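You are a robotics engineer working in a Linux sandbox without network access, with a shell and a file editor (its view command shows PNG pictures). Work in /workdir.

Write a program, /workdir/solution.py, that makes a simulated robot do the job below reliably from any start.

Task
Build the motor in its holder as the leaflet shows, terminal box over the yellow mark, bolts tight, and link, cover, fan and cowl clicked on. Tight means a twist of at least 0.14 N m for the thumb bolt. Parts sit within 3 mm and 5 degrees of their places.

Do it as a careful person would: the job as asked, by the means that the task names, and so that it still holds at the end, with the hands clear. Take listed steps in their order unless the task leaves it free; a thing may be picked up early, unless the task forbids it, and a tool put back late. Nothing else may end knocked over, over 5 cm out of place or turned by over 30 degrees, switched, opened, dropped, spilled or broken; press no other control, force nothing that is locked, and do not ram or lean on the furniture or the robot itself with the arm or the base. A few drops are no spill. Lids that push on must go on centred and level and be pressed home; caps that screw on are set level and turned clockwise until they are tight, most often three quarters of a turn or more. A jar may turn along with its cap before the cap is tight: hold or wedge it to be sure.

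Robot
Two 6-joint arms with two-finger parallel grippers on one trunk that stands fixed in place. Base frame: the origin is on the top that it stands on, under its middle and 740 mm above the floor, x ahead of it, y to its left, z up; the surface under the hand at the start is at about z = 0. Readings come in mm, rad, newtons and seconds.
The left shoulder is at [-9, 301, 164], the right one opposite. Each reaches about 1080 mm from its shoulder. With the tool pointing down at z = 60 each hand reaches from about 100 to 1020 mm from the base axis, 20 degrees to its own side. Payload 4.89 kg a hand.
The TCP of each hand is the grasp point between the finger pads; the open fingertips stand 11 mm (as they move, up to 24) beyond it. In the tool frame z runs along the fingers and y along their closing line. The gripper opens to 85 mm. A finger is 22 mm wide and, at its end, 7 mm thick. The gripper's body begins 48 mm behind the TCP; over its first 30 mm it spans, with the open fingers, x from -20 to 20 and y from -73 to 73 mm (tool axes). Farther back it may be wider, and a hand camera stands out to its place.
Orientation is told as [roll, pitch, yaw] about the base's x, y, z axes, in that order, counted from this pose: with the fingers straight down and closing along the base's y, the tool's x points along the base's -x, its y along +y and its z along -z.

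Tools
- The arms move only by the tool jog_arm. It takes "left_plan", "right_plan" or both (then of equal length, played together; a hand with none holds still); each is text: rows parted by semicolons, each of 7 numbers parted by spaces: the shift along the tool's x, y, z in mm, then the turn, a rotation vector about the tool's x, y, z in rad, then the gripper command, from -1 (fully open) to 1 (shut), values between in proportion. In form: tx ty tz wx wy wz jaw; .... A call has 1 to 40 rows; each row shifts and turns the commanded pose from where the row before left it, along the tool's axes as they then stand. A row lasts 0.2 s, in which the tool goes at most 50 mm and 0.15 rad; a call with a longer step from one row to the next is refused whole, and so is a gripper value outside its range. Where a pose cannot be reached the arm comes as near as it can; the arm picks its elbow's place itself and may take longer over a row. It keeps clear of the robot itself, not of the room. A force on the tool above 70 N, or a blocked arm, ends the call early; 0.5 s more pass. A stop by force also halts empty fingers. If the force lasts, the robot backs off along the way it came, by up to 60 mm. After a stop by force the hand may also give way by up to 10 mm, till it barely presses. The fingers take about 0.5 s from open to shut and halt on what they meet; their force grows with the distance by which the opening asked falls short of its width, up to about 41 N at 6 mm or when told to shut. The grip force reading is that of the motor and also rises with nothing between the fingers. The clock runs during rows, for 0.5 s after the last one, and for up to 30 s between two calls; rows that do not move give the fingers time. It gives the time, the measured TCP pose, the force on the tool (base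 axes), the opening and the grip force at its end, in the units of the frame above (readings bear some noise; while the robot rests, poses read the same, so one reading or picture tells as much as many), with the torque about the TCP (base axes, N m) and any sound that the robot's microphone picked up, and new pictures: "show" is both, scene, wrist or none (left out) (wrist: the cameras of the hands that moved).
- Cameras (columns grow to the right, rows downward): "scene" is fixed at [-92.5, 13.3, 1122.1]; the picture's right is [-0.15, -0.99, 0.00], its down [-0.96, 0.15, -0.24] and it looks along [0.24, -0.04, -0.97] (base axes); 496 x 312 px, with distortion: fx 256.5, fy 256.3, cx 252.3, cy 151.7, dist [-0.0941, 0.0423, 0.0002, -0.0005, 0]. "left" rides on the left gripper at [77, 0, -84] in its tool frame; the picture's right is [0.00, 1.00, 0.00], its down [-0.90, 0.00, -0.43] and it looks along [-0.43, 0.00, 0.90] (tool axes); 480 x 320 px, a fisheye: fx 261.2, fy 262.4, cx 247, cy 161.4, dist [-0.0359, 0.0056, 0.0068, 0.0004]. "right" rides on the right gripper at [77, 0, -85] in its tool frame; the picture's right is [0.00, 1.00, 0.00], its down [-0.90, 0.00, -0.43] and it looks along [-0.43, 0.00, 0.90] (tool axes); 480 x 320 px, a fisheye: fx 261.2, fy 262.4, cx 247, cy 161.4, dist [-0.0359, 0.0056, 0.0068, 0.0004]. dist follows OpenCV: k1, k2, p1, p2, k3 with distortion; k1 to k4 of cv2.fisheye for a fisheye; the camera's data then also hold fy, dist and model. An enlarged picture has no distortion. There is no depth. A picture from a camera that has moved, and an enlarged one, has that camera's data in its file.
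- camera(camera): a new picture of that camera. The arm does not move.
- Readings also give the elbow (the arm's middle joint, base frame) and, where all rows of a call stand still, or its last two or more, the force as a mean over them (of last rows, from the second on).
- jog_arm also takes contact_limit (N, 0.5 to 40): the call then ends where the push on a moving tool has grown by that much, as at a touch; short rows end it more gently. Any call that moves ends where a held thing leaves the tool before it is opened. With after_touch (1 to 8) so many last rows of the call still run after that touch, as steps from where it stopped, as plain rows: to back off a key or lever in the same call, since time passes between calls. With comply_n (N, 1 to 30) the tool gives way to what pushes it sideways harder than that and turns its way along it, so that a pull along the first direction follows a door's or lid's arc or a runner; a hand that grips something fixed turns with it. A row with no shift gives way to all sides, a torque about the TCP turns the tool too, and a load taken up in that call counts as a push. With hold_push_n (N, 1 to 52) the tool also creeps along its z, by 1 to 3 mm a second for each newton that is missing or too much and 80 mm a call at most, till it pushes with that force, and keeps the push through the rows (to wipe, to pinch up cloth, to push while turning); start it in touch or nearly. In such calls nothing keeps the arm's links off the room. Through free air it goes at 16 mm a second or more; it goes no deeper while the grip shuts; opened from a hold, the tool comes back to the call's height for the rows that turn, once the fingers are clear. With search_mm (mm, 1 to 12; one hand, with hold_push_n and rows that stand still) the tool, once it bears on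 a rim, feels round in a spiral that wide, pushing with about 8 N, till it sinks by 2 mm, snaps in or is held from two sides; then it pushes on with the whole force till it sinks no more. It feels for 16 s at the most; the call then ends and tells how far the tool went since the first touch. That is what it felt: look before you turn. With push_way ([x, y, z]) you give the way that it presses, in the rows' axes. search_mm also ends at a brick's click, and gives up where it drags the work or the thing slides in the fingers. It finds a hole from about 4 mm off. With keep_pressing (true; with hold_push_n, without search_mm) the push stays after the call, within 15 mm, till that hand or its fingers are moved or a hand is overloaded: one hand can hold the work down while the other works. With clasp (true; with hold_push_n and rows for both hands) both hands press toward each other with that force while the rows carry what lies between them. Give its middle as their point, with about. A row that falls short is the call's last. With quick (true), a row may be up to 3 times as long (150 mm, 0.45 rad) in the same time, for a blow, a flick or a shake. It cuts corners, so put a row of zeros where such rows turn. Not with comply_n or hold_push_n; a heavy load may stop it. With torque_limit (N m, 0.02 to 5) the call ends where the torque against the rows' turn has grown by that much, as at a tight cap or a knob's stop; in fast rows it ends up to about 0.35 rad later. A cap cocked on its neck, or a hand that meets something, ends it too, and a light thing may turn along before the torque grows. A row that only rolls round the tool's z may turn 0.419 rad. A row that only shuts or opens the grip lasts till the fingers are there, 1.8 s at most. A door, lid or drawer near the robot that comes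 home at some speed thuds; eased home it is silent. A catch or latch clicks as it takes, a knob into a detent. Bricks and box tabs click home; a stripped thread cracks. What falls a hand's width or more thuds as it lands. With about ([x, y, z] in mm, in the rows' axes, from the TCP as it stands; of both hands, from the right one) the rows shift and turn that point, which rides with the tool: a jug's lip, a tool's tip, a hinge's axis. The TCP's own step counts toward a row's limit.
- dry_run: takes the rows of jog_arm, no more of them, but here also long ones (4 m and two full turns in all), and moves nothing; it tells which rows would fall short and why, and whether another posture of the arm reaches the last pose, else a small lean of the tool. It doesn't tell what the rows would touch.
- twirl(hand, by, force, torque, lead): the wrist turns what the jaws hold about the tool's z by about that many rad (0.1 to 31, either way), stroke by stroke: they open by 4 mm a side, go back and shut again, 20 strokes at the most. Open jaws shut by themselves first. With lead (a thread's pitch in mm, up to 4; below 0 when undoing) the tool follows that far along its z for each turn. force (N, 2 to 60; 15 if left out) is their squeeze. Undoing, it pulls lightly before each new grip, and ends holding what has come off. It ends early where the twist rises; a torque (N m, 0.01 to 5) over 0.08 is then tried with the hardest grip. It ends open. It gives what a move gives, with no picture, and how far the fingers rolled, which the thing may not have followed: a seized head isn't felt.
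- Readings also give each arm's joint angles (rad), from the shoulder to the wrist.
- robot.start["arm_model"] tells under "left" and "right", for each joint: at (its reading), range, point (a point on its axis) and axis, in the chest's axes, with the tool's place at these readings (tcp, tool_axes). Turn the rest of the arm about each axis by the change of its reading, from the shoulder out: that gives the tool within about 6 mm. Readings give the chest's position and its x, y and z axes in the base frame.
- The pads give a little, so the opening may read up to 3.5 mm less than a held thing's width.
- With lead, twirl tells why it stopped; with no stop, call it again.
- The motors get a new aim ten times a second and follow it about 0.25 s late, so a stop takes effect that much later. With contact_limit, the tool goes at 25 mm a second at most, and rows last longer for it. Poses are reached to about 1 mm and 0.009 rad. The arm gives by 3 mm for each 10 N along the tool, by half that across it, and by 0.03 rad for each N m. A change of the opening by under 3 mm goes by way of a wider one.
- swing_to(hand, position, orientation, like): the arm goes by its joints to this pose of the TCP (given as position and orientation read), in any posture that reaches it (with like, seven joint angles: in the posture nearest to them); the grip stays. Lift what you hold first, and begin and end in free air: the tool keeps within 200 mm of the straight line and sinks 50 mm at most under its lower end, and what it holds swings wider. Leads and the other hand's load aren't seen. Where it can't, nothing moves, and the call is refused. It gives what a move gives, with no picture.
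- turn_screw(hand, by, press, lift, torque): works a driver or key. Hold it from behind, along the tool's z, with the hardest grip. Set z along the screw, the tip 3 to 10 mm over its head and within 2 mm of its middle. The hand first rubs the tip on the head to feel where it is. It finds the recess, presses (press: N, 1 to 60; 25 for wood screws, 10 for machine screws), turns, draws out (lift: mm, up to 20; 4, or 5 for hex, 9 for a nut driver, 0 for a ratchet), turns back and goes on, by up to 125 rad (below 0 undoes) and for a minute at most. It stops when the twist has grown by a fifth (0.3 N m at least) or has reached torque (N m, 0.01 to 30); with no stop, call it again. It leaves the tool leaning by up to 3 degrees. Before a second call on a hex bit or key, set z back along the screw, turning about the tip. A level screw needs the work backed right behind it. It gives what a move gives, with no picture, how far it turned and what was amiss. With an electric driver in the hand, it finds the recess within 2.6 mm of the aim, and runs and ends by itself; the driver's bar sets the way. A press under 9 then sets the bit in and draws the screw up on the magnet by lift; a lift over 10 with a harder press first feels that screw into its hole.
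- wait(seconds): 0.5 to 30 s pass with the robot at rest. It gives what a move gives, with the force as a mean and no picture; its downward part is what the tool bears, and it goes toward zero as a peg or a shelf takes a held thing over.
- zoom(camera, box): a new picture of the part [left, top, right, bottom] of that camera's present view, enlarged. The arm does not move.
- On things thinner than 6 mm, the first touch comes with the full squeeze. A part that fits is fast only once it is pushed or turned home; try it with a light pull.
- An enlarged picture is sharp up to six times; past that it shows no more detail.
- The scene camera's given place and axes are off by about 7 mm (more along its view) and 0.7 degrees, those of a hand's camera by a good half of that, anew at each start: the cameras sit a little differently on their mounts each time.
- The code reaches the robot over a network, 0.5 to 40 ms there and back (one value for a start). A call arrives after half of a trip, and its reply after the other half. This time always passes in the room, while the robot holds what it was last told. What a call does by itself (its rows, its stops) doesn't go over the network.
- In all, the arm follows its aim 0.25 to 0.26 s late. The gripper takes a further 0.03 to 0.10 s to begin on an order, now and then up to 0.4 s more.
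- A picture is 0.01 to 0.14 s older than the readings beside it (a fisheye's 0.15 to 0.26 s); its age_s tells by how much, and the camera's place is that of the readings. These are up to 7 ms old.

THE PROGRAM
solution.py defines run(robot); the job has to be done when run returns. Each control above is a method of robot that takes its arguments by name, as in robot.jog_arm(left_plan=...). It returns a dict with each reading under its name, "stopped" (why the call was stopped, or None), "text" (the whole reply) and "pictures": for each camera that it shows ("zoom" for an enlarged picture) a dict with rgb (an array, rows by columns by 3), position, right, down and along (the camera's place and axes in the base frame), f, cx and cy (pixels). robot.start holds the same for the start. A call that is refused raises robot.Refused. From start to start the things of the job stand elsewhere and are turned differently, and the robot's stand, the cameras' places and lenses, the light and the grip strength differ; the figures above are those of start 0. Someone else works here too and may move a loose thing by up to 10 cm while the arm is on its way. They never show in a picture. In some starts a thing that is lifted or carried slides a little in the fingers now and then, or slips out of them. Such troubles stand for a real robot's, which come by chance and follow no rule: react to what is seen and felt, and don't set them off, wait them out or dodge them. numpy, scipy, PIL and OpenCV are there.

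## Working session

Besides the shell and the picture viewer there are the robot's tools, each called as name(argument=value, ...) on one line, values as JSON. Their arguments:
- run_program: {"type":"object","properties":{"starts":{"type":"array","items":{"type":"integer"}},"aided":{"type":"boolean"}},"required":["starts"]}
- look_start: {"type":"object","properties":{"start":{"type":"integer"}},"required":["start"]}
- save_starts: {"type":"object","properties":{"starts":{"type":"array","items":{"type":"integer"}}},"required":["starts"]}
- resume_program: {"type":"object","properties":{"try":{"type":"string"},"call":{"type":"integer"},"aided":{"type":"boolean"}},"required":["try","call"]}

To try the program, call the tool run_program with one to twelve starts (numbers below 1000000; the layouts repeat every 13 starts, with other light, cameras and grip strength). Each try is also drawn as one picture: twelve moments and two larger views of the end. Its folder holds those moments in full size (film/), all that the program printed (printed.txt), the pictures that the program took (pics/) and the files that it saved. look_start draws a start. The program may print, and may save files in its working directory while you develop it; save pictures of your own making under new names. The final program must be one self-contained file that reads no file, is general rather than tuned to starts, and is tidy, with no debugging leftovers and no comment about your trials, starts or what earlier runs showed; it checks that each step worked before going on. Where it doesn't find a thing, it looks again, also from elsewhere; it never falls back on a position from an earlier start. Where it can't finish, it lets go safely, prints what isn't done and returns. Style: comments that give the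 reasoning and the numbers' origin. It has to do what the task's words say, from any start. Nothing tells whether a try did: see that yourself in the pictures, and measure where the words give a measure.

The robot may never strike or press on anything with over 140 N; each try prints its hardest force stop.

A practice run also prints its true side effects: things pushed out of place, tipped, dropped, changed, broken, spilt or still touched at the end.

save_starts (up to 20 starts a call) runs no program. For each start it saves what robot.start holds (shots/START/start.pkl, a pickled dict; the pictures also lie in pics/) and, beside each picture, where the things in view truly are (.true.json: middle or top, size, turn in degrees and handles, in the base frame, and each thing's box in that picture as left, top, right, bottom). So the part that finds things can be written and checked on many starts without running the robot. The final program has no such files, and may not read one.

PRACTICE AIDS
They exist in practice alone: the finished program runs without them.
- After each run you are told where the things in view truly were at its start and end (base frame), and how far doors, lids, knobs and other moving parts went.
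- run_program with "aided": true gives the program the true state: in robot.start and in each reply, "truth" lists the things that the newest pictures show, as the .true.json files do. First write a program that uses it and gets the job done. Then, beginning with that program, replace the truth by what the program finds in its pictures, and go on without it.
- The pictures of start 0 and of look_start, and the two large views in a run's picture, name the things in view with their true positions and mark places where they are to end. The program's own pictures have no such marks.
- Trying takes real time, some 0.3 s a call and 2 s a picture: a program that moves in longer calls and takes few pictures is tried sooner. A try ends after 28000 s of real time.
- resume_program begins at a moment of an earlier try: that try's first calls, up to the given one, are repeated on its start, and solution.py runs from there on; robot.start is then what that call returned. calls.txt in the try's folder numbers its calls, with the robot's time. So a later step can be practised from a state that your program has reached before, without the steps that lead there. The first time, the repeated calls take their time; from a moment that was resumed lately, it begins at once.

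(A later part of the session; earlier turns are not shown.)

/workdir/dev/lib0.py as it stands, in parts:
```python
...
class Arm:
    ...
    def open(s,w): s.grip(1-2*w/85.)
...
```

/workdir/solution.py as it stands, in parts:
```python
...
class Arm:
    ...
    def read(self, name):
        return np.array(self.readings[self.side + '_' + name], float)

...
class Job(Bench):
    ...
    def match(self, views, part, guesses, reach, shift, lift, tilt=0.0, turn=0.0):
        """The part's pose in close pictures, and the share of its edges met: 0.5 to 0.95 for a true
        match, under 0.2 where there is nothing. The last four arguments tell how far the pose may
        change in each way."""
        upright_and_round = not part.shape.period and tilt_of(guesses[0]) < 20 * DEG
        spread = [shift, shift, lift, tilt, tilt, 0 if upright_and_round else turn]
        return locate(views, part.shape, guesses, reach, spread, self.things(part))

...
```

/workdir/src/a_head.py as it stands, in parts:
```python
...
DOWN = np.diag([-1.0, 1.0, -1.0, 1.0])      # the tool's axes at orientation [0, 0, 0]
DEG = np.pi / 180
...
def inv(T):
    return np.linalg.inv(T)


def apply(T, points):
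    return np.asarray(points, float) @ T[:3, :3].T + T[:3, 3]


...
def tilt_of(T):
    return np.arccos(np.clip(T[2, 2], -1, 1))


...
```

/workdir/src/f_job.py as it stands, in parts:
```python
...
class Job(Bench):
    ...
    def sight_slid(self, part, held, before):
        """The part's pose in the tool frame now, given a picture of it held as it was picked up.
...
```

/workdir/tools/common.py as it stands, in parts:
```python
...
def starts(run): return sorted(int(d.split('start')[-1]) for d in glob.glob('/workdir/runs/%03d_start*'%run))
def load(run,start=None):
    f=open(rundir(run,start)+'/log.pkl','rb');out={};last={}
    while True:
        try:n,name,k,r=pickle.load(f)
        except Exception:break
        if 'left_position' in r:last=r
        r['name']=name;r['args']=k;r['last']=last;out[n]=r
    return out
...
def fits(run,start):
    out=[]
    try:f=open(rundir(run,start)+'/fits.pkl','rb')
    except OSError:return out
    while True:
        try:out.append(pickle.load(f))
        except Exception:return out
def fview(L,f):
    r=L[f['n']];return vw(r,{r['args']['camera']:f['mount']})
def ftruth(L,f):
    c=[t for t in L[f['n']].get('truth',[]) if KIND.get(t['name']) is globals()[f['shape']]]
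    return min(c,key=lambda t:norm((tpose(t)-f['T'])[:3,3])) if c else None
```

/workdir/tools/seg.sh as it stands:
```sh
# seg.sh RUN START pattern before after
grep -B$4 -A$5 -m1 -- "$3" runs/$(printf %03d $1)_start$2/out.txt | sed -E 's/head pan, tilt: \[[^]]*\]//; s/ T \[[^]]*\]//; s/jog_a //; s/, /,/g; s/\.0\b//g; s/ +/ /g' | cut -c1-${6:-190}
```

run_program(starts=[58,59,60,61])

```text
start 58: the program ran to its end; ended at 693 s after 441 calls; force stops 0; side effects: none; picture: runs/039_start58/film.png
truly, at the start (base frame, mm): drive shield middle [25.0, 166.0, 9.0], turned -109.0 degrees; ball bearing middle [191.0, 340.0, 17.0], turned -87.0 degrees; small stator middle [207.0, 181.0, 20.0], turned -73.0 degrees; rotor middle [348.0, -92.0, 58.0], turned -82.0 degrees; spacer sleeve middle [295.0, 345.0, 18.0], turned -87.0 degrees; ball bearing middle [243.0, 342.0, 17.0], turned -87.0 degrees; rear shield middle [13.0, -171.0, 13.0], turned -104.0 degrees; thumb bolt middle [340.0, -36.0, 42.0], turned -82.0 degrees; thumb bolt middle [355.0, -147.0, 42.0], turned -82.0 degrees; delta link middle [118.0, 203.0, 10.0], turned -104.0 degrees; fan middle [120.0, -172.0, 9.0], turned -127.0 degrees; fan cowl middle [234.0, -317.0, 13.0], turned -89.0 degrees; leaflet middle [504.0, -1.0, 133.0], turned -88.0 degrees; safety goggles middle [528.0, -440.0, 37.0], turned -105.0 degrees; drilled block middle [347.0, -92.0, 17.0], turned -82.0 degrees
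truly, at the end (base frame, mm): drive shield middle [198.0, 19.0, 43.0], turned -90.0 degrees; ball bearing middle [198.0, 19.0, 52.0], turned -85.0 degrees; small stator middle [185.0, 19.0, 68.0], turned -90.0 degrees; rotor middle [198.0, 19.0, 68.0], turned -83.0 degrees; spacer sleeve middle [198.0, 19.0, 83.0], turned -86.0 degrees; ball bearing middle [198.0, 19.0, 92.0], turned -87.0 degrees; rear shield middle [198.0, 19.0, 97.0], turned -90.0 degrees; thumb bolt middle [198.0, 59.0, 82.0], turned -112.0 degrees; thumb bolt middle [198.0, -21.0, 82.0], turned -109.0 degrees; delta link middle [157.0, 19.0, 77.0], turned -90.0 degrees; terminal cover middle [157.0, 19.0, 79.0], turned -89.0 degrees; fan middle [198.0, 19.0, 115.0], turned -128.0 degrees; fan cowl middle [198.0, 19.0, 117.0], turned -88.0 degrees; drilled block middle [347.0, -92.0, 17.0], turned -83.0 degrees; leaflet middle [504.0, -1.0, 133.0], turned -88.0 degrees; bearing plate middle [243.0, 342.0, 9.0], turned -87.0 degrees
drive shield: fitted
first bearing: fitted
stator: fitted
link: fitted
cover: fitted
rotor: fitted
sleeve: fitted
second bearing: fitted
rear shield: fitted
first bolt: fitted
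second bolt: fitted
bolts: tight
fan: fitted
cowl: fitted
The motor is built.

start 59: the program ran to its end; ended at 897 s after 515 calls; force stops 0; side effects: none; picture: runs/039_start59/film.png
truly, at the start (base frame, mm): drive shield middle [66.0, 153.0, 9.0], turned -70.0 degrees; ball bearing middle [201.0, 392.0, 17.0], turned -89.0 degrees; small stator middle [218.0, 221.0, 20.0], turned -72.0 degrees; rotor middle [279.0, -54.0, 58.0], turned -127.0 degrees; spacer sleeve middle [305.0, 395.0, 18.0], turned -89.0 degrees; ball bearing middle [253.0, 393.0, 17.0], turned -89.0 degrees; rear shield middle [59.0, -111.0, 13.0], turned -109.0 degrees; thumb bolt middle [313.0, -9.0, 42.0], turned -127.0 degrees; thumb bolt middle [246.0, -99.0, 42.0], turned -127.0 degrees; delta link middle [137.0, 254.0, 10.0], turned -60.0 degrees; terminal cover middle [126.0, 304.0, 13.0], turned -78.0 degrees; fan middle [155.0, -147.0, 9.0], turned -65.0 degrees; fan cowl middle [183.0, -267.0, 13.0], turned -121.0 degrees; leaflet middle [478.0, 138.0, 133.0], turned -94.0 degrees; safety goggles middle [528.0, -390.0, 37.0], turned -105.0 degrees; drilled block middle [279.0, -54.0, 17.0], turned -127.0 degrees
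truly, at the end (base frame, mm): drive shield middle [198.0, 70.0, 43.0], turned -89.0 degrees; ball bearing middle [199.0, 70.0, 52.0], turned -88.0 degrees; small stator middle [186.0, 70.0, 68.0], turned -90.0 degrees; rotor middle [199.0, 70.0, 68.0], turned -123.0 degrees; spacer sleeve middle [199.0, 70.0, 83.0], turned -84.0 degrees; ball bearing middle [198.0, 70.0, 92.0], turned -84.0 degrees; rear shield middle [198.0, 70.0, 97.0], turned -89.0 degrees; thumb bolt middle [199.0, 30.0, 82.0], turned -142.0 degrees; thumb bolt middle [198.0, 110.0, 82.0], turned 167.0 degrees; delta link middle [157.0, 70.0, 77.0], turned -90.0 degrees; terminal cover middle [157.0, 70.0, 79.0], turned -90.0 degrees; fan middle [199.0, 70.0, 115.0], turned -34.0 degrees; fan cowl middle [198.0, 70.0, 117.0], turned -121.0 degrees; drilled block middle [279.0, -54.0, 17.0], turned -127.0 degrees; leaflet middle [478.0, 138.0, 133.0], turned -94.0 degrees; bearing plate middle [253.0, 393.0, 9.0], turned -89.0 degrees
drive shield: fitted
first bearing: fitted
stator: fitted
link: fitted
cover: it would not go in
link: fitted
cover: fitted
rotor: fitted
sleeve: fitted
second bearing: fitted
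rear shield: fitted
first bolt: fitted
second bolt: fitted
bolts: tight
fan: fitted
cowl: fitted
The motor is built.

start 60: the program ran to its end; ended at 775 s after 481 calls; force stops 0; side effects: none; picture: runs/039_start60/film.png
truly, at the start (base frame, mm): drive shield middle [174.0, 227.0, 9.0], turned -109.0 degrees; ball bearing middle [249.0, 363.0, 17.0], turned -91.0 degrees; small stator middle [290.0, 256.0, 20.0], turned -92.0 degrees; rotor middle [284.0, -159.0, 58.0], turned -117.0 degrees; spacer sleeve middle [353.0, 361.0, 18.0], turned -91.0 degrees; ball bearing middle [301.0, 362.0, 17.0], turned -91.0 degrees; rear shield middle [77.0, -121.0, 13.0], turned -99.0 degrees; thumb bolt middle [309.0, -109.0, 42.0], turned -117.0 degrees; thumb bolt middle [259.0, -209.0, 42.0], turned -117.0 degrees; terminal cover middle [18.0, 219.0, 13.0], turned -85.0 degrees; fan middle [174.0, -66.0, 9.0], turned -84.0 degrees; fan cowl middle [33.0, -235.0, 13.0], turned -78.0 degrees; safety goggles middle [528.0, -390.0, 37.0], turned -105.0 degrees; leaflet middle [497.0, 1.0, 133.0], turned -86.0 degrees; bearing plate middle [301.0, 362.0, 9.0], turned -91.0 degrees; drilled block middle [284.0, -159.0, 17.0], turned -117.0 degrees
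truly, at the end (base frame, mm): drive shield middle [198.0, 70.0, 43.0], turned -89.0 degrees; ball bearing middle [198.0, 70.0, 52.0], turned -88.0 degrees; small stator middle [186.0, 70.0, 68.0], turned -89.0 degrees; rotor middle [198.0, 70.0, 68.0], turned -116.0 degrees; spacer sleeve middle [198.0, 70.0, 83.0], turned -91.0 degrees; ball bearing middle [198.0, 70.0, 92.0], turned -90.0 degrees; rear shield middle [198.0, 70.0, 97.0], turned -90.0 degrees; thumb bolt middle [199.0, 30.0, 82.0], turned -137.0 degrees; thumb bolt middle [197.0, 110.0, 82.0], turned -156.0 degrees; terminal cover middle [157.0, 70.0, 79.0], turned -88.0 degrees; fan middle [198.0, 70.0, 115.0], turned -142.0 degrees; fan cowl middle [198.0, 70.0, 117.0], turned -79.0 degrees; leaflet middle [497.0, 1.0, 133.0], turned -86.0 degrees; drilled block middle [284.0, -159.0, 17.0], turned -117.0 degrees; bearing plate middle [301.0, 362.0, 9.0], turned -91.0 degrees
drive shield: fitted
first bearing: fitted
stator: fitted
link: fitted
cover: fitted
rotor: fitted
sleeve: fitted
second bearing: fitted
rear shield: fitted
first bolt: fitted
second bolt: fitted
bolts: tight
fan: it is not in the fingers (0.2 mm)
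fan: it was not found
fan: fitted
cowl: fitted
The motor is built.

start 61: the program ran to its end; ended at 730 s after 459 calls; force stops 0; side effects: none; picture: runs/039_start61/film.png
truly, at the start (base frame, mm): drive shield middle [7.0, 135.0, 9.0], turned -43.0 degrees; ball bearing middle [139.0, 275.0, 17.0], turned -77.0 degrees; small stator middle [231.0, 137.0, 20.0], turned -104.0 degrees; rotor middle [332.0, -167.0, 58.0], turned -83.0 degrees; spacer sleeve middle [240.0, 298.0, 18.0], turned -77.0 degrees; ball bearing middle [189.0, 287.0, 17.0], turned -77.0 degrees; rear shield middle [2.0, -144.0, 13.0], turned -119.0 degrees; thumb bolt middle [325.0, -112.0, 42.0], turned -83.0 degrees; thumb bolt middle [338.0, -223.0, 42.0], turned -83.0 degrees; delta link middle [9.0, 221.0, 10.0], turned -59.0 degrees; terminal cover middle [148.0, 124.0, 13.0], turned -66.0 degrees; fan middle [230.0, -125.0, 9.0], turned -121.0 degrees; fan cowl middle [185.0, -346.0, 13.0], turned -84.0 degrees; safety goggles middle [478.0, -490.0, 37.0], turned -105.0 degrees; leaflet middle [481.0, -10.0, 133.0], turned -91.0 degrees; drilled block middle [332.0, -167.0, 17.0], turned -83.0 degrees
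truly, at the end (base frame, mm): drive shield middle [148.0, -30.0, 43.0], turned -90.0 degrees; ball bearing middle [148.0, -29.0, 92.0], turned -78.0 degrees; small stator middle [136.0, -29.0, 68.0], turned -90.0 degrees; rotor middle [148.0, -29.0, 68.0], turned -81.0 degrees; spacer sleeve middle [148.0, -30.0, 83.0], turned -77.0 degrees; ball bearing middle [148.0, -30.0, 52.0], turned -80.0 degrees; rear shield middle [148.0, -29.0, 97.0], turned -90.0 degrees; thumb bolt middle [148.0, 10.0, 82.0], turned -143.0 degrees; thumb bolt middle [148.0, -70.0, 82.0], turned -110.0 degrees; delta link middle [107.0, -29.0, 77.0], turned -90.0 degrees; terminal cover middle [107.0, -29.0, 79.0], turned -90.0 degrees; fan middle [148.0, -29.0, 115.0], turned -115.0 degrees; fan cowl middle [148.0, -29.0, 117.0], turned -55.0 degrees; drilled block middle [332.0, -167.0, 17.0], turned -83.0 degrees; leaflet middle [481.0, -10.0, 133.0], turned -91.0 degrees; bearing plate middle [189.0, 287.0, 9.0], turned -77.0 degrees
drive shield: fitted
first bearing: fitted
stator: it is not in the fingers (0.1 mm)
stator: fitted
link: fitted
cover: fitted
rotor: fitted
sleeve: fitted
second bearing: fitted
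rear shield: fitted
first bolt: fitted
second bolt: fitted
bolts: tight
fan: fitted
cowl: fitted
The motor is built.
```

```bash
cd /workdir && cp solution.py old/clean_v7.py && cat > tools/cov.py <<'E'
import sys,glob,re
part=sys.argv[1]
for r in sys.argv[2:]:
  for d in sorted(glob.glob('runs/%03d_start*'%int(r))):
    try: L=open(d+'/out.txt').read().split('\n')
    except: continue
    on=False;out=[];st=False
    for l in L:
        if l.startswith('  CHOOSE'):
            on=l.startswith('  CHOOSE '+part);st=False
            if on: out.append('|'+' '.join(l.split()[1+len(part.split()):5+len(part.split())]).replace('lean ','^'))
        if not on: continue
        if 'sight_slid' in l: st=True
        if not l.startswith(' '):
            out.append('['+l.split(': ')[-1][:14]+']');on=False
        m=re.match(r'   #(\d+) \S+ jog_a \w \[([^]]*)\]',l)
        if m and st:
            z=float(m[2].split(',')[2]);h=''.join(x[0].upper() for x in re.findall('snap|pop',l))
            if 'contact_limit' in l: out.append('L%.1f%s'%(z,h))
            elif 'search_mm' in l: out.append('F%.1f%s'%(z,h))
            elif h: out.append('p%.1f%s'%(z,h))
    print(d[5:].replace('_start',':'),' '.join(out))
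E
python tools/cov.py cover 32 33 34; python tools/cov.py "rear shield" 32 33 34
```

```text
032:46 |right 180 RELOCATE lean |right 270 ^0 L95.4S [fitted]
032:47 |right 90 ^0 L95.8S [fitted]
032:48 |left 270 ^0 L117.8 F101.4 L95.9S [fitted]
032:49 |right 270 ^0 L95.6S [fitted]
032:50 |left 270 ^0 L95.4S [fitted]
032:51 |right 90 ^0 L95.7S [fitted]
032:52 |right 90 ^0 L102.7 p95.9S [fitted]
032:53 |right 90 ^0 L98.7 p93.0S [fitted]
032:54 |right 90 ^0 L94.2S [fitted]
032:55 |right 90 ^0 L96.0S [fitted]
032:56 |right 90 ^12 L97.4S [fitted]
032:57 |right 90 ^24 L103.6 p97.5S [fitted]
033:26 |right 90 ^0 L101.3 F94.7S [fitted]
033:29 |right 90 ^0 L101.0 p95.3S [fitted]
033:30 |right 90 ^0 L101.7 p95.7S [fitted]
033:35 |right 270 ^0 L101.3 p95.4S [fitted]
033:38 |right 90 ^0 L101.2 F95.2S [fitted]
033:39 |right 90 ^0 L102.0 p96.0S [fitted]
033:40 |right 270 ^0 L94.9S [fitted]
033:41 |right 90 ^0 L95.3S [fitted]
033:42 |right 90 ^0 L102.0 p95.7S [fitted]
033:43 |right 270 ^24 L98.3S [fitted]
033:44 |right 90 ^24 L118.6 F116.1 L123.7 F118.4 [out of reach] |right 270 ^0 [it is not wher] |left 0 RELOCATE lean |left 270 ^0 L102.4 F95.8S [fitted]
033:45 |right 180 RELOCATE lean |right 270 ^0 L95.6S [fitted]
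034:26 |right 90 ^0 [it is not wher] |left 0 STAND lean |left 90 ^0 L102.1 p101.1P F94.9S L95.0 F93.9 L95.4 F95.1 L47.4 F46.9 [it would not g] |right 270 ^0 L92.3 F36.9 L93.5 F36.9 L92.7 F36.9 L47.0S [it would not g] |left 270 ^1 L95.7 F96.3P L114.9S F94.6S [fitted]
034:29 |right 270 ^0 [let go for pra] |right 90 ^0 L95.4S [fitted]
034:30 |right 90 ^12 L98.4S [fitted]
034:35 |right 90 ^0 L102.0 p95.6S [fitted] |left 90 ^1 L114.7 F96.3 [fitted]
034:38 |right 90 ^0 L102.0 F95.9S [fitted]
034:39 |right 90 ^0 L95.2S [fitted]
034:40 |right 90 ^0 [let go for pra] |right 270 ^1 L103.4 p96.7S [fitted]
034:41 |right 90 ^0 L95.4S [fitted]
034:42 |right 270 ^0 [let go for pra] |right 90 ^1 L95.2S [fitted]
034:43 |right 270 ^24 L117.8 F97.0S [fitted]
034:44 |right 90 ^24 L119.3 F116.8 L119.3 F97.8S [fitted]
034:45 |right 180 STAND lean |right 90 ^0 L100.1 p95.4S [fitted]
032:46 |right 30 ^0 L111.8 [fitted]
032:47 |right 330 ^0 L113.6 [fitted]
032:48 |right 30 ^0 L111.2 [fitted]
032:49 |right 330 ^0 L111.1 [fitted]
032:50 |right 30 ^0 L112.1 [fitted]
032:51 |right 30 ^0 L112.7 [fitted]
032:52 |right 30 ^0 L112.4 [it does not si] |right 0 ^0 L110.8 [fitted]
032:53 |right 210 ^0 L111.0 [it does not si] |right 180 ^0 L111.2 [fitted]
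032:54 |right 330 ^12 L112.3 [fitted]
032:55 |left 330 ^0 L111.8 [fitted]
032:56 |right 150 ^12 [it is not in t] |right 210 ^12 L113.1 [fitted]
032:57 |left 330 ^0 L115.7 [it does not si] |left 150 ^0 L111.0 [fitted]
033:26 |right 30 ^0 L111.7 [fitted]
033:29 |left 330 ^0 L112.2 [fitted]
033:30 |right 150 ^12 L113.4 [fitted]
033:35 |right 30 ^0 L112.3 [fitted]
033:38 |right 30 ^0 L112.5 [fitted]
033:39 |right 30 ^0 [the held thing] |right 315 RELOCATE lean |left 315 RELOCATE lean [the left arm d] |right 45 RELOCATE lean |left 330 ^0 L111.1 [fitted]
033:40 |right 150 ^0 L111.0 [fitted]
033:41 |right 330 ^12 L114.3 [it does not si] |right 30 ^0 [it is not in t] |right 0 ^0 L111.3 [fitted]
033:42 |left 330 ^0 L112.4 [fitted]
033:43 |right 150 ^12 L112.6 [fitted]
033:44 |left 30 ^0 L113.1 [fitted]
033:45 |right 330 ^12 L114.4 [it does not si]
034:26 |right 30 ^0 L111.3 [fitted]
034:29 |left 330 ^0 L111.6 [fitted]
034:30 |right 150 ^12 L113.9 [fitted]
034:35 |right 30 ^0 [let go for pra] |right 330 ^4 [it is not wher] |left 30 ^18 L118.1 F116.7P [it does not si]
034:38 |right 30 ^0 L110.9 [fitted]
034:39 |right 30 ^0 L111.6 [fitted]
034:40 |right 150 ^0 L111.1 [fitted]
034:41 |left 0 ^0 L112.1 [fitted]
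034:42 |left 330 ^0 L111.2 [fitted]
034:43 
034:44 |left 330 ^0 [let go for pra] |left 30 ^0 L112.1 [fitted]
034:45 |right 330 ^12 [let go for pra] |right 0 ^0 [the held thing] |right 30 ^0 L111.0 [fitted]
```

```bash
cd /workdir && cat tools/common.py tools/ins.py tools/tr.py; bash tools/seg.sh 34 44 "CHOOSE cover" 0 42 230
```

```text
import pickle,glob,sys,os,json,re,time,collections
import numpy as np, cv2
np.set_printoptions(precision=2,suppress=True,linewidth=200)
for _f in sorted(glob.glob('/workdir/src/*.py')): exec(compile(open(_f).read(),_f,'exec'))
def rundir(run,start=None): return glob.glob('/workdir/runs/%03d_start%s'%(run,'*' if start is None else start))[0]
def starts(run): return sorted(int(d.split('start')[-1]) for d in glob.glob('/workdir/runs/%03d_start*'%run))
def load(run,start=None):
    f=open(rundir(run,start)+'/log.pkl','rb');out={};last={}
    while True:
        try:n,name,k,r=pickle.load(f)
        except Exception:break
        if 'left_position' in r:last=r
        r['name']=name;r['args']=k;r['last']=last;out[n]=r
    return out
def pic(r):
    p=dict(list(r['pictures'].values())[0]);p['rgb']=cv2.imdecode(p['rgb'],1);return p
def vw(r,mounts=None):
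    s=r['args']['camera'];v=View(pic(r),r['last'][s+'_position'],mounts[s] if mounts else MOUNT,r['last'][s+'_grip_width']);v.side=s;return v
def overlay(v,items,sc=2,others=(),gain=1.4):
    im=cv2.resize(np.clip(v.picture['rgb'][...,::-1]*float(gain),0,255).astype(np.uint8),None,fx=sc,fy=sc,interpolation=cv2.INTER_CUBIC if sc>=1 else cv2.INTER_AREA)
    for sh,T in items:
        uv,n,s=sh.drawn(v,T,others)
        for u in uv[s]: cv2.circle(im,tuple(np.round(((u+.5)*sc-.5)*16).astype(int)),int(12*max(sc,1)),(255,0,255),-1,cv2.LINE_AA,4)
    return im
def label(im,t):
    cv2.putText(im,t,(3,14),0,.45,(0,255,255),1);return im
def mont(ims,cols,out='/workdir/tmp/a.png'):
    h=max(i.shape[0] for i in ims);w=max(i.shape[1] for i in ims)
    M=np.zeros(((len(ims)+cols-1)//cols*h,cols*w,3),np.uint8)
    for k,i in enumerate(ims): M[k//cols*h:k//cols*h+i.shape[0],k%cols*w:k%cols*w+i.shape[1]]=i
    cv2.imwrite(out,M)
def truth0(layout):
    th={}
    for f in glob.glob(f'/workdir/shots/{layout%13}/pics/*.true.json'):
        for t in json.load(open(f))['things']: th[(t['name'],tuple(t['centre']))]=t
    return list(th.values())
def tpose(t):
    T=pose(*t['centre'][:2],t['foot_top_z'][0],t['yaw']*DEG)
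    return T@pose(0,12.5) if 'stator' in t['name'] else T
KIND={'drive shield':DRIVE_SHIELD,'ball bearing':BEARING,'small stator':STATOR,'delta link':LINK,'terminal cover':COVER,'rotor':ROTOR,'spacer sleeve':SLEEVE,'rear shield':REAR_SHIELD,'thumb bolt':BOLT,'fan':FAN,'fan cowl':COWL,'drilled block':BLOCK,'holder':HOLDER}
FLOOR={'ball bearing':13,'spacer sleeve':13,'rotor':4,'thumb bolt':4}
def fits(run,start):
    out=[]
    try:f=open(rundir(run,start)+'/fits.pkl','rb')
    except OSError:return out
    while True:
        try:out.append(pickle.load(f))
        except Exception:return out
def fview(L,f):
    r=L[f['n']];return vw(r,{r['args']['camera']:f['mount']})
def ftruth(L,f):
    c=[t for t in L[f['n']].get('truth',[]) if KIND.get(t['name']) is globals()[f['shape']]]
    return min(c,key=lambda t:norm((tpose(t)-f['T'])[:3,3])) if c else None
exec(open('/workdir/tools/common.py').read())
run=int(sys.argv[1]);rows=collections.defaultdict(list);P={p.name:p for p in leaflet_steps()}
for s in starts(run):
    L=load(run,s);F=fits(run,s)
    for a,b in zip(F,F[1:]):
        if 'fitted' in b['why'] and ('held' in a['why'] or 'slid' in a['why']) and a['n']!=b['n']:
            o='';p=P[a['part']];dz=(fview(L,a).tool-a['guesses'][0])[2,3]
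            for n in range(a['n']+1,b['n']):
                r=L[n]
                if r['name']!='jog_arm':continue
                sd='left' if 'left_plan' in r['args'] else 'right'
                if 'contact_limit' in r['args'] or o and r[sd+'_gripper_force']>5:
                    o+=' %s%.1f/%.0f,%.0f%s'%('S' if 'search_mm' in r['args'] else '',r[sd+'_position'][2]-dz-p.seat[2,3],r[sd+'_force'][2],norm(r[sd+'_force'][:2]),'*' if r.get('heard') else '')
            rows[a['part']].append('%d:%s'%(s,o))
for k,v in rows.items():print('%-14s'%k,' | '.join(v))
# tr.py RUN START name from to
exec(open('/workdir/tools/common.py').read())
L=load(int(sys.argv[1]),int(sys.argv[2]));last={}
for n,r in L.items():
    for t in r.get('truth',[]):
        if any(k in t['name'] for k in sys.argv[3].split(',')):
            k=([int(c) for c in t['centre']],t.get('tilt'),int(t['yaw']))
            if k not in last.get(t['name'],[])[-2:] and int(sys.argv[4])<=n<=int(sys.argv[5]): print(n,t['name'].split()[-1][:4],str(k).replace(' ',''),end=' | ');last.setdefault(t['name'],[]).append(k)
print()
 CHOOSE cover right 90 lean 24 drop 0 cost 2 22 cpu 0.5
 #160 250s r [125.8,261.8,72] [0.004,0.417,0.002] F [0,-0.9,0.3] w 42.3 0 
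 #161 zoom {'camera': 'right','box': [187,132,302,247]}
 FIT #161 sight_loose COVER share 0.78 mid [115.2 259. 12.3] tilt 0 yaw -85 d [1.4 0.2 0. ] cpu 0.4
 #162 dry_run every row is in reach
 #163 251s r [127.3,262.9,67.7] [0.006,0.417,0.079] F [-0.4,0.1,0] w 42.3 0.1 
 #164 252s r [125,259.9,67.1] [-0.003,0.419,0.084] F [0.3,0,-0.6] w 42.3 0 
 #165 255s r [124.2,259.8,32] [-0.005,0.419,0.084] F [0,0.3,0] w 42.3 0.1 {'contact_limit': 6} 
 #166 256s r [124.2,259.7,32.1] [-0.005,0.419,0.084] F [0.09,0.07,0.19] w 30.3 33.5 
 #167 zoom {'camera': 'right','box': [187,143,314,270]}
 #168 258s r [124.1,259,72.4] [-0.005,0.419,0.082] F [0.1,-0.6,0.5] w 30.3 34.1 
 #169 263s r [147.9,-30.8,137.7] [0,0.415,3.137] F [0.1,-0.3,0.3] w 30.3 33.7 
 #170 zoom {'camera': 'right','box': [187,143,314,270]}
 FIT #167 sight_slid COVER share 0.64 mid [115. 258.8 11.9] tilt 0.3 yaw -85 d [-0.2 -0. -0.3] cpu 0
 FIT #170 sight_slid COVER share 0.72 mid [157.1 -30.7 117.8] tilt 0.2 yaw 90 d [ 0. 0.1 10.3] cpu 0.1
 FIT #167 sight_slid COVER share 0.57 mid [115.2 258.8 11.4] tilt 0.7 yaw -85 d [-0.1 -0.1 -0.9] cpu 0
 FIT #170 sight_slid COVER share 0.95 mid [154.7 -30.9 113.5] tilt 6.5 yaw 90 d [-0.9 -0.2 6.9] cpu 0.5
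 #171 265s r [148.3,-30.3,125.2] [0.002,0.539,3.14] F [-0.1,-0.1,0.2] w 30.3 33.8 
 #172 267s r [147.2,-29.8,119.3] [0,0.539,3.138] F [-0.2,-0.3,0.6] w 30.3 33.7 {'contact_limit': 6} stopped in row 6 (right hand): the force on the tool changed by as much as was asked; the commanded pose now lies on the row's lin
 #173 268s r [145.4,-29.6,117.5] [0,0.536,3.14] F [-5.1,1.1,13.6] w 30.3 34.1 
 #174 269s r [147,-29.9,118.5] [0,0.538,3.14] F [-2,1.6,4.6] w 30.3 33.6 
 #175 286s r [145.8,-33.9,116.8] [0.009,0.576,-3.14] F [-2.4,0.37,9.12] w 30.3 34 {'hold_push_n': 20,'search_mm': 4,'push_way': [-0.5141308250991584,-0.002898683764108532,0.8577068801841885]} the right tool went since the first to
 #176 287s r [145.3,-34.4,137] [0.018,0.567,-3.136] F [0.7,0.3,0.9] w 30.3 33.6 
 #177 288s r [147.9,-30.7,136.8] [0.012,0.531,-3.131] F [-0.8,0.9,0] w 30.3 33.7 
 #178 zoom {'camera': 'right','box': [187,143,314,270]}
 FIT #167 sight_slid COVER share 0.64 mid [115. 258.8 11.9] tilt 0.3 yaw -85 d [-0.2 -0. -0.3] cpu 0
 FIT #178 sight_slid COVER share 0.59 mid [159.4 -31.1 118.4] tilt 6.4 yaw 90 d [ 0. -0.3 10.6] cpu 0.2
 FIT #167 sight_slid COVER share 0.57 mid [115.2 258.8 11.4] tilt 0.7 yaw -85 d [-0.1 -0.1 -0.9] cpu 0
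 FIT #178 sight_slid COVER share 0.96 mid [156.4 -30.4 113.2] tilt 5 yaw 90 d [-1.5 0.5 6.6] cpu 0.5
 #179 290s r [147.9,-30.9,120.2] [0.009,0.414,-3.133] F [0.1,0.3,2.9] w 30.3 34.2 
 #180 291s r [148.2,-29.4,120.3] [0.005,0.414,-3.14] F [0,0.4,-0.1] w 30.3 34.1 
 #181 292s r [149,-30.7,122.4] [-0.003,0.416,3.14] F [-0.4,0.9,0] w 30.3 33.5 
 #182 294s r [148.3,-29.6,122.9] [-0.003,0.416,3.14] F [-1,0.2,0.6] w 30.3 33.6 
 #183 295s r [148,-29.6,119.3] [0,0.419,3.14] F [0.6,0.2,-0.3] w 30.3 33.9 {'contact_limit': 6} stopped in row 5 (right hand): the force on the tool changed by as much as was asked; the commanded pose now lies on the row's line,as
 #184 297s r [147.2,-30.5,113.3] [0,0.419,3.14] F [-0.5,0,-0.2] w 30.3 34 
 #185 298s r [147.4,-29.6,114.1] [0,0.419,3.142] F [0.1,0,0.1] w 30.3 33.6 
 #186 300s r [146.4,-29.3,97.8] [0,0.438,3.138] F [-0.56,-1.19,4.32] w 30.3 33.7 {'hold_push_n': 20,'search_mm': 4,'push_way': [-0.4067366432118532,-1.821812965513859e-10,0.9135454575820263]} the right tool went since the first to
 #187 301s r [146.4,-29.3,97.7] [0,0.438,3.138] F [0.22,0.04,-0.15] w 39.9 0.2 
 #188 303s r [146.2,-29.8,133] [0,0.438,3.138] F [-0.6,-0.4,-0.6] w 39.9 0 
 #189 304s r [146.2,-29.8,132.7] [0,0.438,3.138] F [0.1,0.17,-0.21] w 85.2 0.1 
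 #190 zoom {'camera': 'right','box': [200,143,301,243]}
 FIT #190 sight_fitted COVER share 0.79 mid [156.5 -29.7 78.3] tilt 0.1 yaw 90 d [-1. 0.6 0. ] cpu 0.5
cover: fitted
```

```bash
cd /workdir && export OMP_NUM_THREADS=1 OPENBLAS_NUM_THREADS=1; python tools/tr.py 34 44 cover,link,stator 150 195;  python tools/tr.py 34 43 cover,link,stator 120 200; bash tools/seg.sh 34 43 "CHOOSE cover" 0 24 170; python tools/tr.py 32 48 cover,link,stator 100 180; bash tools/seg.sh 32 48 "CHOOSE cover" 0 34 170
```

```text
150 stat ([186,-30,68],0,-90) | 150 link ([157,-30,77],0,-90) | 150 cove ([115,259,13],0,-86) | 166 cove ([115,259,13],0,-85) | 168 cove ([115,258,53],0,-85) | 169 cove ([157,-31,118],0,90) | 171 cove ([160,-30,107],7,90) | 172 cove ([159,-30,101],7,90) | 173 stat ([185,-30,69],4,-90) | 173 link ([156,-30,76],4,-90) | 173 cove ([157,-30,99],7,90) | 174 stat ([185,-30,69],2,-90) | 174 link ([157,-30,76],2,-90) | 174 cove ([159,-30,100],7,90) | 175 stat ([183,-31,70],8,-90) | 175 link ([153,-31,75],8,-89) | 175 cove ([158,-34,99],9,90) | 176 stat ([184,-31,69],2,-90) | 176 link ([156,-32,77],2,-90) | 176 cove ([157,-35,119],8,90) | 177 cove ([159,-31,118],6,90) | 179 link ([156,-31,77],2,-90) | 179 cove ([157,-31,101],1,90) | 180 cove ([157,-29,101],1,90) | 181 cove ([158,-31,103],0,90) | 182 cove ([157,-30,104],0,90) | 183 stat ([185,-31,68],0,-90) | 183 link ([157,-31,77],0,-90) | 183 cove ([157,-30,100],0,90) | 184 cove ([157,-30,94],0,90) | 185 cove ([157,-30,95],0,90) | 186 stat ([185,-30,68],1,-90) | 186 link ([156,-30,77],1,-90) | 186 cove ([156,-30,78],1,90) | 187 stat ([185,-30,68],0,-90) | 187 link ([157,-30,77],0,-90) | 187 cove ([157,-30,79],0,90) | 
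120 stat ([186,-30,68],0,-89) | 120 link ([11,184,10],0,-48) | 120 cove ([39,249,13],0,-82) | 123 link ([11,184,10],0,-47) | 125 link ([10,185,51],0,-47) | 126 link ([157,-30,100],0,-89) | 128 link ([157,-30,85],0,-89) | 129 link ([157,-30,87],0,-90) | 130 link ([157,-30,77],0,-90) | 131 stat ([185,-30,68],0,-89) | 131 link ([157,-30,77],0,-89) | 163 cove ([39,249,53],0,-82) | 164 cove ([156,-30,118],0,-89) | 166 cove ([156,-29,104],0,-89) | 167 cove ([156,-28,99],0,-89) | 168 stat ([185,-30,68],0,-90) | 168 cove ([157,-28,92],0,-89) | 169 cove ([157,-28,93],0,-89) | 170 stat ([185,-30,68],1,-90) | 170 link ([157,-30,77],1,-90) | 170 cove ([157,-30,78],1,-90) | 171 stat ([186,-30,68],0,-90) | 171 link ([157,-30,77],0,-90) | 171 cove ([157,-30,79],0,-90) | 186 stat ([185,-30,68],0,-90) | 186 link ([156,-30,77],0,-90) | 186 cove ([156,-30,79],0,-90) | 
 CHOOSE cover right 270 lean 24 drop 0 cost 0 22 cpu 0.6
 #154 222s r [29.4,246.7,72.1] [0,0.424,-2.972] F [0.2,-0.5,-0.2] w 42.4 0.1 
 #155 zoom {'camera': 'right','box': [189,135,307,254]}
 FIT #155 sight_loose COVER share 0.72 mid [ 39. 248.6 12.2] tilt 0 yaw -81 d [ 1.5 -0.1 -0. ] cpu 0.4
 #156 dry_run every row is in reach
 #157 224s r [31.4,246.5,66.5] [0,0.424,-2.99] F [-0.5,-1,0.7] w 42.4 0.1 
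 #158 225s r [31,247.3,67.7] [0,0.415,-2.99] F [0,-0.5,-0.3] w 42.4 0.1 
 #159 226s r [29.8,247.4,67.8] [0,0.424,-2.99] F [-1,0.2,0.8] w 42.4 0.1 
 #160 229s r [30.3,247.8,31.1] [0,0.424,-2.99] F [-0.2,0.4,0.9] w 42.4 0.1 {'contact_limit': 6} 
 #161 230s r [30.3,247.8,31.2] [0,0.424,-2.99] F [-0.29,0,-0.01] w 30 34.7 
 #162 zoom {'camera': 'right','box': [185,141,317,273]}
 #163 231s r [30.1,247.5,71.1] [0,0.424,-2.99] F [0.5,0.1,-0.7] w 30 34.8 
 #164 235s r [147.7,-29.6,137.1] [0.002,0.421,-3.124] F [0.6,-0.6,0] w 30 34.9 
 #165 zoom {'camera': 'right','box': [184,141,316,273]}
 FIT #162 sight_slid COVER share 0.42 mid [ 38.6 250.3 10.2] tilt 0.2 yaw -81 d [-0.3 1.2 -2.1] cpu 0.1
 FIT #165 sight_slid COVER share 0.49 mid [156.3 -29.6 116.1] tilt 0.2 yaw -89 d [ 0.1 -1.3 10. ] cpu 0.2
 FIT #162 sight_slid COVER share 0.51 mid [ 39.4 248.7 12.1] tilt 0.1 yaw -81 d [ 0.6 -0.4 -0.2] cpu 0.1
 FIT #165 sight_slid COVER share 0.95 mid [153.2 -29. 113.1] tilt 12.1 yaw -89 d [-2.6 1. 5.7] cpu 0.5
 #166 237s r [147.8,-29.2,122.2] [0.002,0.421,-3.124] F [0.1,0.1,0.5] w 30 35 
 #167 239s r [147.6,-28,117.8] [0.002,0.421,-3.124] F [0.8,0.3,0.1] w 30 34.9 {'contact_limit': 6} stopped in row 6 (right hand): the force on the tool changed by as much
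 #168 241s r [147.8,-28.5,111] [0.002,0.421,-3.124] F [-0.4,0.5,0.2] w 30 34.9 
 #169 241s r [147.8,-28.3,111.3] [0.002,0.421,-3.124] F [0.3,0.6,0.9] w 30 34.5 
 #170 247s r [147.6,-30.1,97] [0.002,0.436,-3.136] F [-1.19,-0.9,7.3] w 30 34.7 {'hold_push_n': 20,'search_mm': 4,'push_way': [-0.4067366424272681,-2.499795357692458e-10,
 #171 248s r [147.6,-30.1,97] [0.002,0.436,-3.136] F [-0.42,0.16,0.48] w 40.3 0.1 
 #172 249s r [148.4,-30.7,132.6] [0.002,0.436,-3.136] F [-0.2,-0.4,0.1] w 40.3 0.1 
100 stat ([231,137,20],0,-104) | 100 link ([9,221,10],0,-59) | 100 cove ([148,124,13],0,-66) | 105 stat ([232,138,61],0,-104) | 106 stat ([137,-26,92],0,-90) | 108 stat ([136,-26,78],0,-90) | 109 stat ([135,-28,80],0,-89) | 110 stat ([136,-29,68],0,-89) | 112 stat ([135,-29,68],0,-89) | 124 link ([-40,172,10],0,-67) | 125 link ([-50,163,10],0,-67) | 179 link ([-50,162,10],0,-65) | 
 CHOOSE cover left 270 lean 0 drop 0 cost 0 21 cpu 0.2
 #194 353s l [146.8,123.5,71.5] [0,0,-2.62] F [1.6,0.3,0.2] w 41.7 0.1 
 #195 zoom {'camera': 'left','box': [190,108,309,227]}
 FIT #195 sight_loose COVER share 0.84 mid [148.4 123. 12.2] tilt 0 yaw -65 d [ 0.9 -0.7 -0. ] cpu 0.4
 #196 dry_run every row is in reach
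 #197 355s l [147.8,122.7,67] [0,0,-2.711] F [0.3,0.4,-0.3] w 41.7 0 
 #198 356s l [147.8,122.7,66.6] [0,0,-2.711] F [0,-0.7,-0.3] w 41.7 0 
 #199 357s l [148.8,123.2,67.2] [0,0,-2.711] F [0.5,0.5,0] w 41.7 0 
 #200 360s l [149.2,123.4,29.7] [0.002,0,-2.711] F [-0.1,-0.3,0.3] w 41.7 0 {'contact_limit': 6} 
 #201 362s l [149.2,123.4,29.7] [0.002,0,-2.711] F [0.14,-0.18,0.1] w 29.9 34.8 
 #202 zoom {'camera': 'left','box': [187,147,314,274]}
 #203 363s l [148.5,122.4,69] [0,0,-2.711] F [0,0.8,0.1] w 29.9 34.9 
 #204 366s l [107.5,-31.8,135.6] [-0.003,0,-3.133] F [0.5,0.4,-0.2] w 29.9 35 
 #205 zoom {'camera': 'left','box': [187,147,313,274]}
 FIT #202 sight_slid COVER share 0.62 mid [148.6 122.8 12. ] tilt 0.1 yaw -65 d [ 0.1 -0.2 -0.3] cpu 0
 FIT #205 sight_slid COVER share 0.74 mid [106.6 -32. 117.9] tilt 0.3 yaw -90 d [-0. 0. 10.] cpu 0.1
 #206 367s l [108.3,-31,120.9] [-0.003,0,-3.133] F [0.1,0.7,-0.8] w 29.9 35 
 #207 368s l [106.8,-30,119.5] [-0.003,0,-3.133] F [0.3,0,-0.1] w 29.9 34.7 
 #208 369s l [108.4,-29.5,120.1] [-0.005,0,-3.133] F [-0.2,0,-0.5] w 29.9 34.6 
 #209 370s l [107,-29.6,122.2] [0.004,-0.003,-3.133] F [0.1,-0.1,-0.5] w 29.9 35.2 
 #210 372s l [108.3,-29.1,120.6] [0.007,0.004,-3.124] F [-0.5,0.1,-0.5] w 29.9 35 
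 #211 373s l [108.5,-30.4,117.8] [0.007,0.004,-3.124] F [-0.2,0.6,1.8] w 29.9 34.8 {'contact_limit': 6} stopped in row 5 (left hand): the force on the tool changed by as 
 #212 375s l [108.7,-30.6,117.4] [0.013,0.011,-3.124] F [-0.7,1.1,15] w 29.9 34.7 
 #213 376s l [109.1,-29.9,117.6] [0.007,0.004,-3.124] F [-0.8,-0.4,1.8] w 29.9 35.3 
 #214 380s l [107.2,-28.7,101.4] [0.024,0.011,-3.124] F [-0.7,0.71,7.65] w 29.9 34.1 {'hold_push_n': 20,'search_mm': 4,'push_way': [1.2609473465374776e-09,-5.556419768737
 #215 382s l [107.6,-28,133.9] [0.023,0.011,-3.123] F [-0.2,-0.4,-1.1] w 29.9 34.8 
 #216 383s l [107.3,-29.3,133.2] [0,-0.002,-3.132] F [-0.6,-0.1,0.2] w 29.9 34.6 
 #217 zoom {'camera': 'left','box': [187,147,313,274]}
 FIT #202 sight_slid COVER share 0.62 mid [148.6 122.8 12. ] tilt 0.1 yaw -65 d [ 0.1 -0.2 -0.3] cpu 0.1
 FIT #217 sight_slid COVER share 0.73 mid [106.4 -29.5 115.6] tilt 0.1 yaw -90 d [-0. 0. 10.1] cpu 0.1
 #218 384s l [106.7,-29.2,119.5] [0,-0.002,-3.133] F [0.5,0.5,-0.6] w 29.9 34.9 
 #219 385s l [107,-29.2,121.2] [0,-0.002,-3.133] F [0.3,-0.7,0.1] w 29.9 35 
 #220 386s l [107.5,-30,120.3] [0,-0.002,-3.132] F [0.8,0.1,0.2] w 29.9 35 
 #221 391s l [107.8,-30.2,95.9] [0.002,0,-3.133] F [-0.9,0.3,0.2] w 29.9 34.9 {'contact_limit': 6} heard: snap | stopped in row 19 (left hand): the force on the tool chan
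 #222 392s l [107.7,-30.7,95.8] [0.002,0,-3.132] F [-4.9,4.2,19.8] w 29.9 35.2 
```

```bash
cd /workdir && cat tools/mkslid.py tools/slid2.py; ls -la tmp/*.pkl; df -h . | tail -1
```

```text
exec(open('/workdir/tools/common.py').read())
cases=[];fitted=[]
for run in map(int,sys.argv[1:]):
  for s in starts(run):
    F=fits(run,s)
    if not F: continue
    L=load(run,s);h=None;done=set()
    for f in F:
        def pack(f):
            r=L[f['n']];return dict(f,r=dict(pictures=r['pictures'],args=r['args'],last={k:v for k,v in r['last'].items() if k.endswith(('position','width'))}),t=ftruth(L,f),run=run,s=s)
        if f['why']=='sight_held' and (h is None or h['part']!=f['part'] or f['T'][2,3]<30): h=pack(f)
        elif f['why'] in('sight_slid','sight_held') and h and h['part']==f['part'] and f['n'] not in done:
            done.add(f['n']);cases.append((h,pack(f)))
        elif f['why']=='sight_fitted': fitted.append(pack(f))
pickle.dump((cases,fitted),open('/workdir/tmp/slid.pkl','wb'));print(len(cases),len(fitted))
# replay sight_slid for recorded runs
exec(open('/workdir/tools/common.py').read())
from multiprocessing import Pool
def one(a):
    run,s=a;L=load(run,s);F=[f for f in fits(run,s) if f['why']=='sight_slid'];out=[];seen=set()
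    for h,f in zip(F[::2],F[1::2]):
        if f['n'] in seen: continue
        seen.add(f['n']);v0,v=fview(L,h),fview(L,f)
        class R: start=pickle.load(open('/workdir/shots/0/start.pkl','rb'))
        class A:
            measured=lambda:v.tool
            width=lambda:v.opening
        class J(Job):
            def look_at(s,*a):return v
            def things(s,w=None):return [(globals()[a],P) for a,P in f['others']]
        j=J(R);j.arm=A;p=[q for q in j.parts if q.name==f['part']][0];held=inv(v0.tool)@h['guesses'][0]
        t=time.process_time();H=j.sight_slid(p,held,v0);t=time.process_time()-t
        t0,t1=ftruth(L,h),ftruth(L,f)
        if not(t0 and t1):continue
        d=apply(inv(v.tool),t1['centre'])-apply(inv(v0.tool),t0['centre']);e=apply(H-held,p.shape.middle)
        out.append((run,s,f['n'],p.name,d,t1['tilt'],e,tilt_of(v.tool@H)/DEG,t))
    return out
if __name__=='__main__':
    cv2.setNumThreads(1);n=0;cpu=0
    with Pool(2) as p:
        for O in p.imap(one,[(int(r),s) for r in sys.argv[1].split(',') for s in starts(int(r))]):
            for o in O:
                n+=1;cpu=max(cpu,o[-1])
                if norm(o[4])>2.2 or norm(o[6])>1.5 or o[5]>2 or o[7]>2: print('%d:%d #%d %s true %s %d  est %s %.1f cpu %.1f'%(*o[:4],o[4].round(1),o[5],o[6].round(1),*o[7:]),flush=True)
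    print(n,'max cpu',cpu)
-rw-r--r-- 1 agent agent    510147 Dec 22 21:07 tmp/det.pkl
-rw-r--r-- 1 agent agent   2181701 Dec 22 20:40 tmp/la.pkl
-rw-r--r-- 1 agent agent   2350945 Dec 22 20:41 tmp/lb.pkl
-rw-r--r-- 1 agent agent       457 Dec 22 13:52 tmp/m1.pkl
-rw-r--r-- 1 agent agent       457 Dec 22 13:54 tmp/m2.pkl
-rw-r--r-- 1 agent agent      8517 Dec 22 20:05 tmp/scatter.pkl
-rw-r--r-- 1 agent agent     52398 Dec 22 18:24 tmp/sl0.pkl
-rw-r--r-- 1 agent agent     51900 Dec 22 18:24 tmp/sl1.pkl
-rw-r--r-- 1 agent agent 158645273 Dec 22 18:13 tmp/slid.pkl
/dev/vda        252G  6.4G   75G   8% /
```

```bash
cd /workdir && export OMP_NUM_THREADS=1 OPENBLAS_NUM_THREADS=1; cat > tools/slid3.py <<'E'
# record both answers of sight_slid
exec(open('/workdir/tools/common.py').read())
from multiprocessing import Pool
import builtins
def one(a):
    run,s=a;L=load(run,s);F=[f for f in fits(run,s) if f['why']=='sight_slid'];out=[];seen=set()
    for h,f in zip(F[::2],F[1::2]):
        if f['n'] in seen: continue
        seen.add(f['n']);v0,v=fview(L,h),fview(L,f)
        class R: start=pickle.load(open('/workdir/shots/0/start.pkl','rb'))
        class A:
            measured=lambda:v.tool
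            width=lambda:v.opening
        rec=[];ans=[]
        class J(Job):
            def look_at(s,*a):return v
            def things(s,w=None):return [(globals()[a],P) for a,P in f['others']]
            def match(s,*a):
                r=Job.match(s,*a);rec.append(r[1]);return r
        def mymin(*a,**k):
            if 'key' in k and isinstance(a[0],tuple) and len(a[0])==3: ans.extend(a[0])
            return builtins.min(*a,**k)
        globals()['min']=mymin
        j=J(R);j.arm=A;p=[q for q in j.parts if q.name==f['part']][0];held=inv(v0.tool)@h['guesses'][0]
        H=j.sight_slid(p,held,v0)
        t0,t1=ftruth(L,h),ftruth(L,f)
        if not(t0 and t1):continue
        d=apply(inv(v.tool),t1['centre'])-apply(inv(v0.tool),t0['centre'])
        out.append(dict(run=run,s=s,n=f['n'],name=p.name,d=d,tilt=t1['tilt'],lean=tilt_of(v.tool@DOWN)/DEG,rec=rec,ans=[(a[0],apply(a[1]-held,p.shape.middle),tilt_of(v.tool@a[1])/DEG) for a in ans]))
    return out
if __name__=='__main__':
    cv2.setNumThreads(1);A=[]
    with Pool(2) as p:
        for O in p.imap(one,[(int(r),s) for r in sys.argv[1].split(',') for s in starts(int(r))]): A+=O
    pickle.dump(A,open('/workdir/tmp/sl3.pkl','wb'));print(len(A))
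E
ls runs | cut -c1-3 | uniq -c | tr '\n' ' '; time timeout 560 python tools/slid3.py 32,33,34
```

```text
      1 002       1 003       1 004       1 005       1 006       1 007       1 008       1 009       1 010       1 011       1 012       1 013       1 014       1 015       1 016       1 017       1 018       1 019       2 020      12 021       4 022       4 023       4 024      12 025       8 027       8 028       8 029       8 031      12 032      12 033      12 034       1 035       1 036       1 037       1 038       4 039 479
real	7m7.787s
user	14m4.811s
sys	0m1.627s
```

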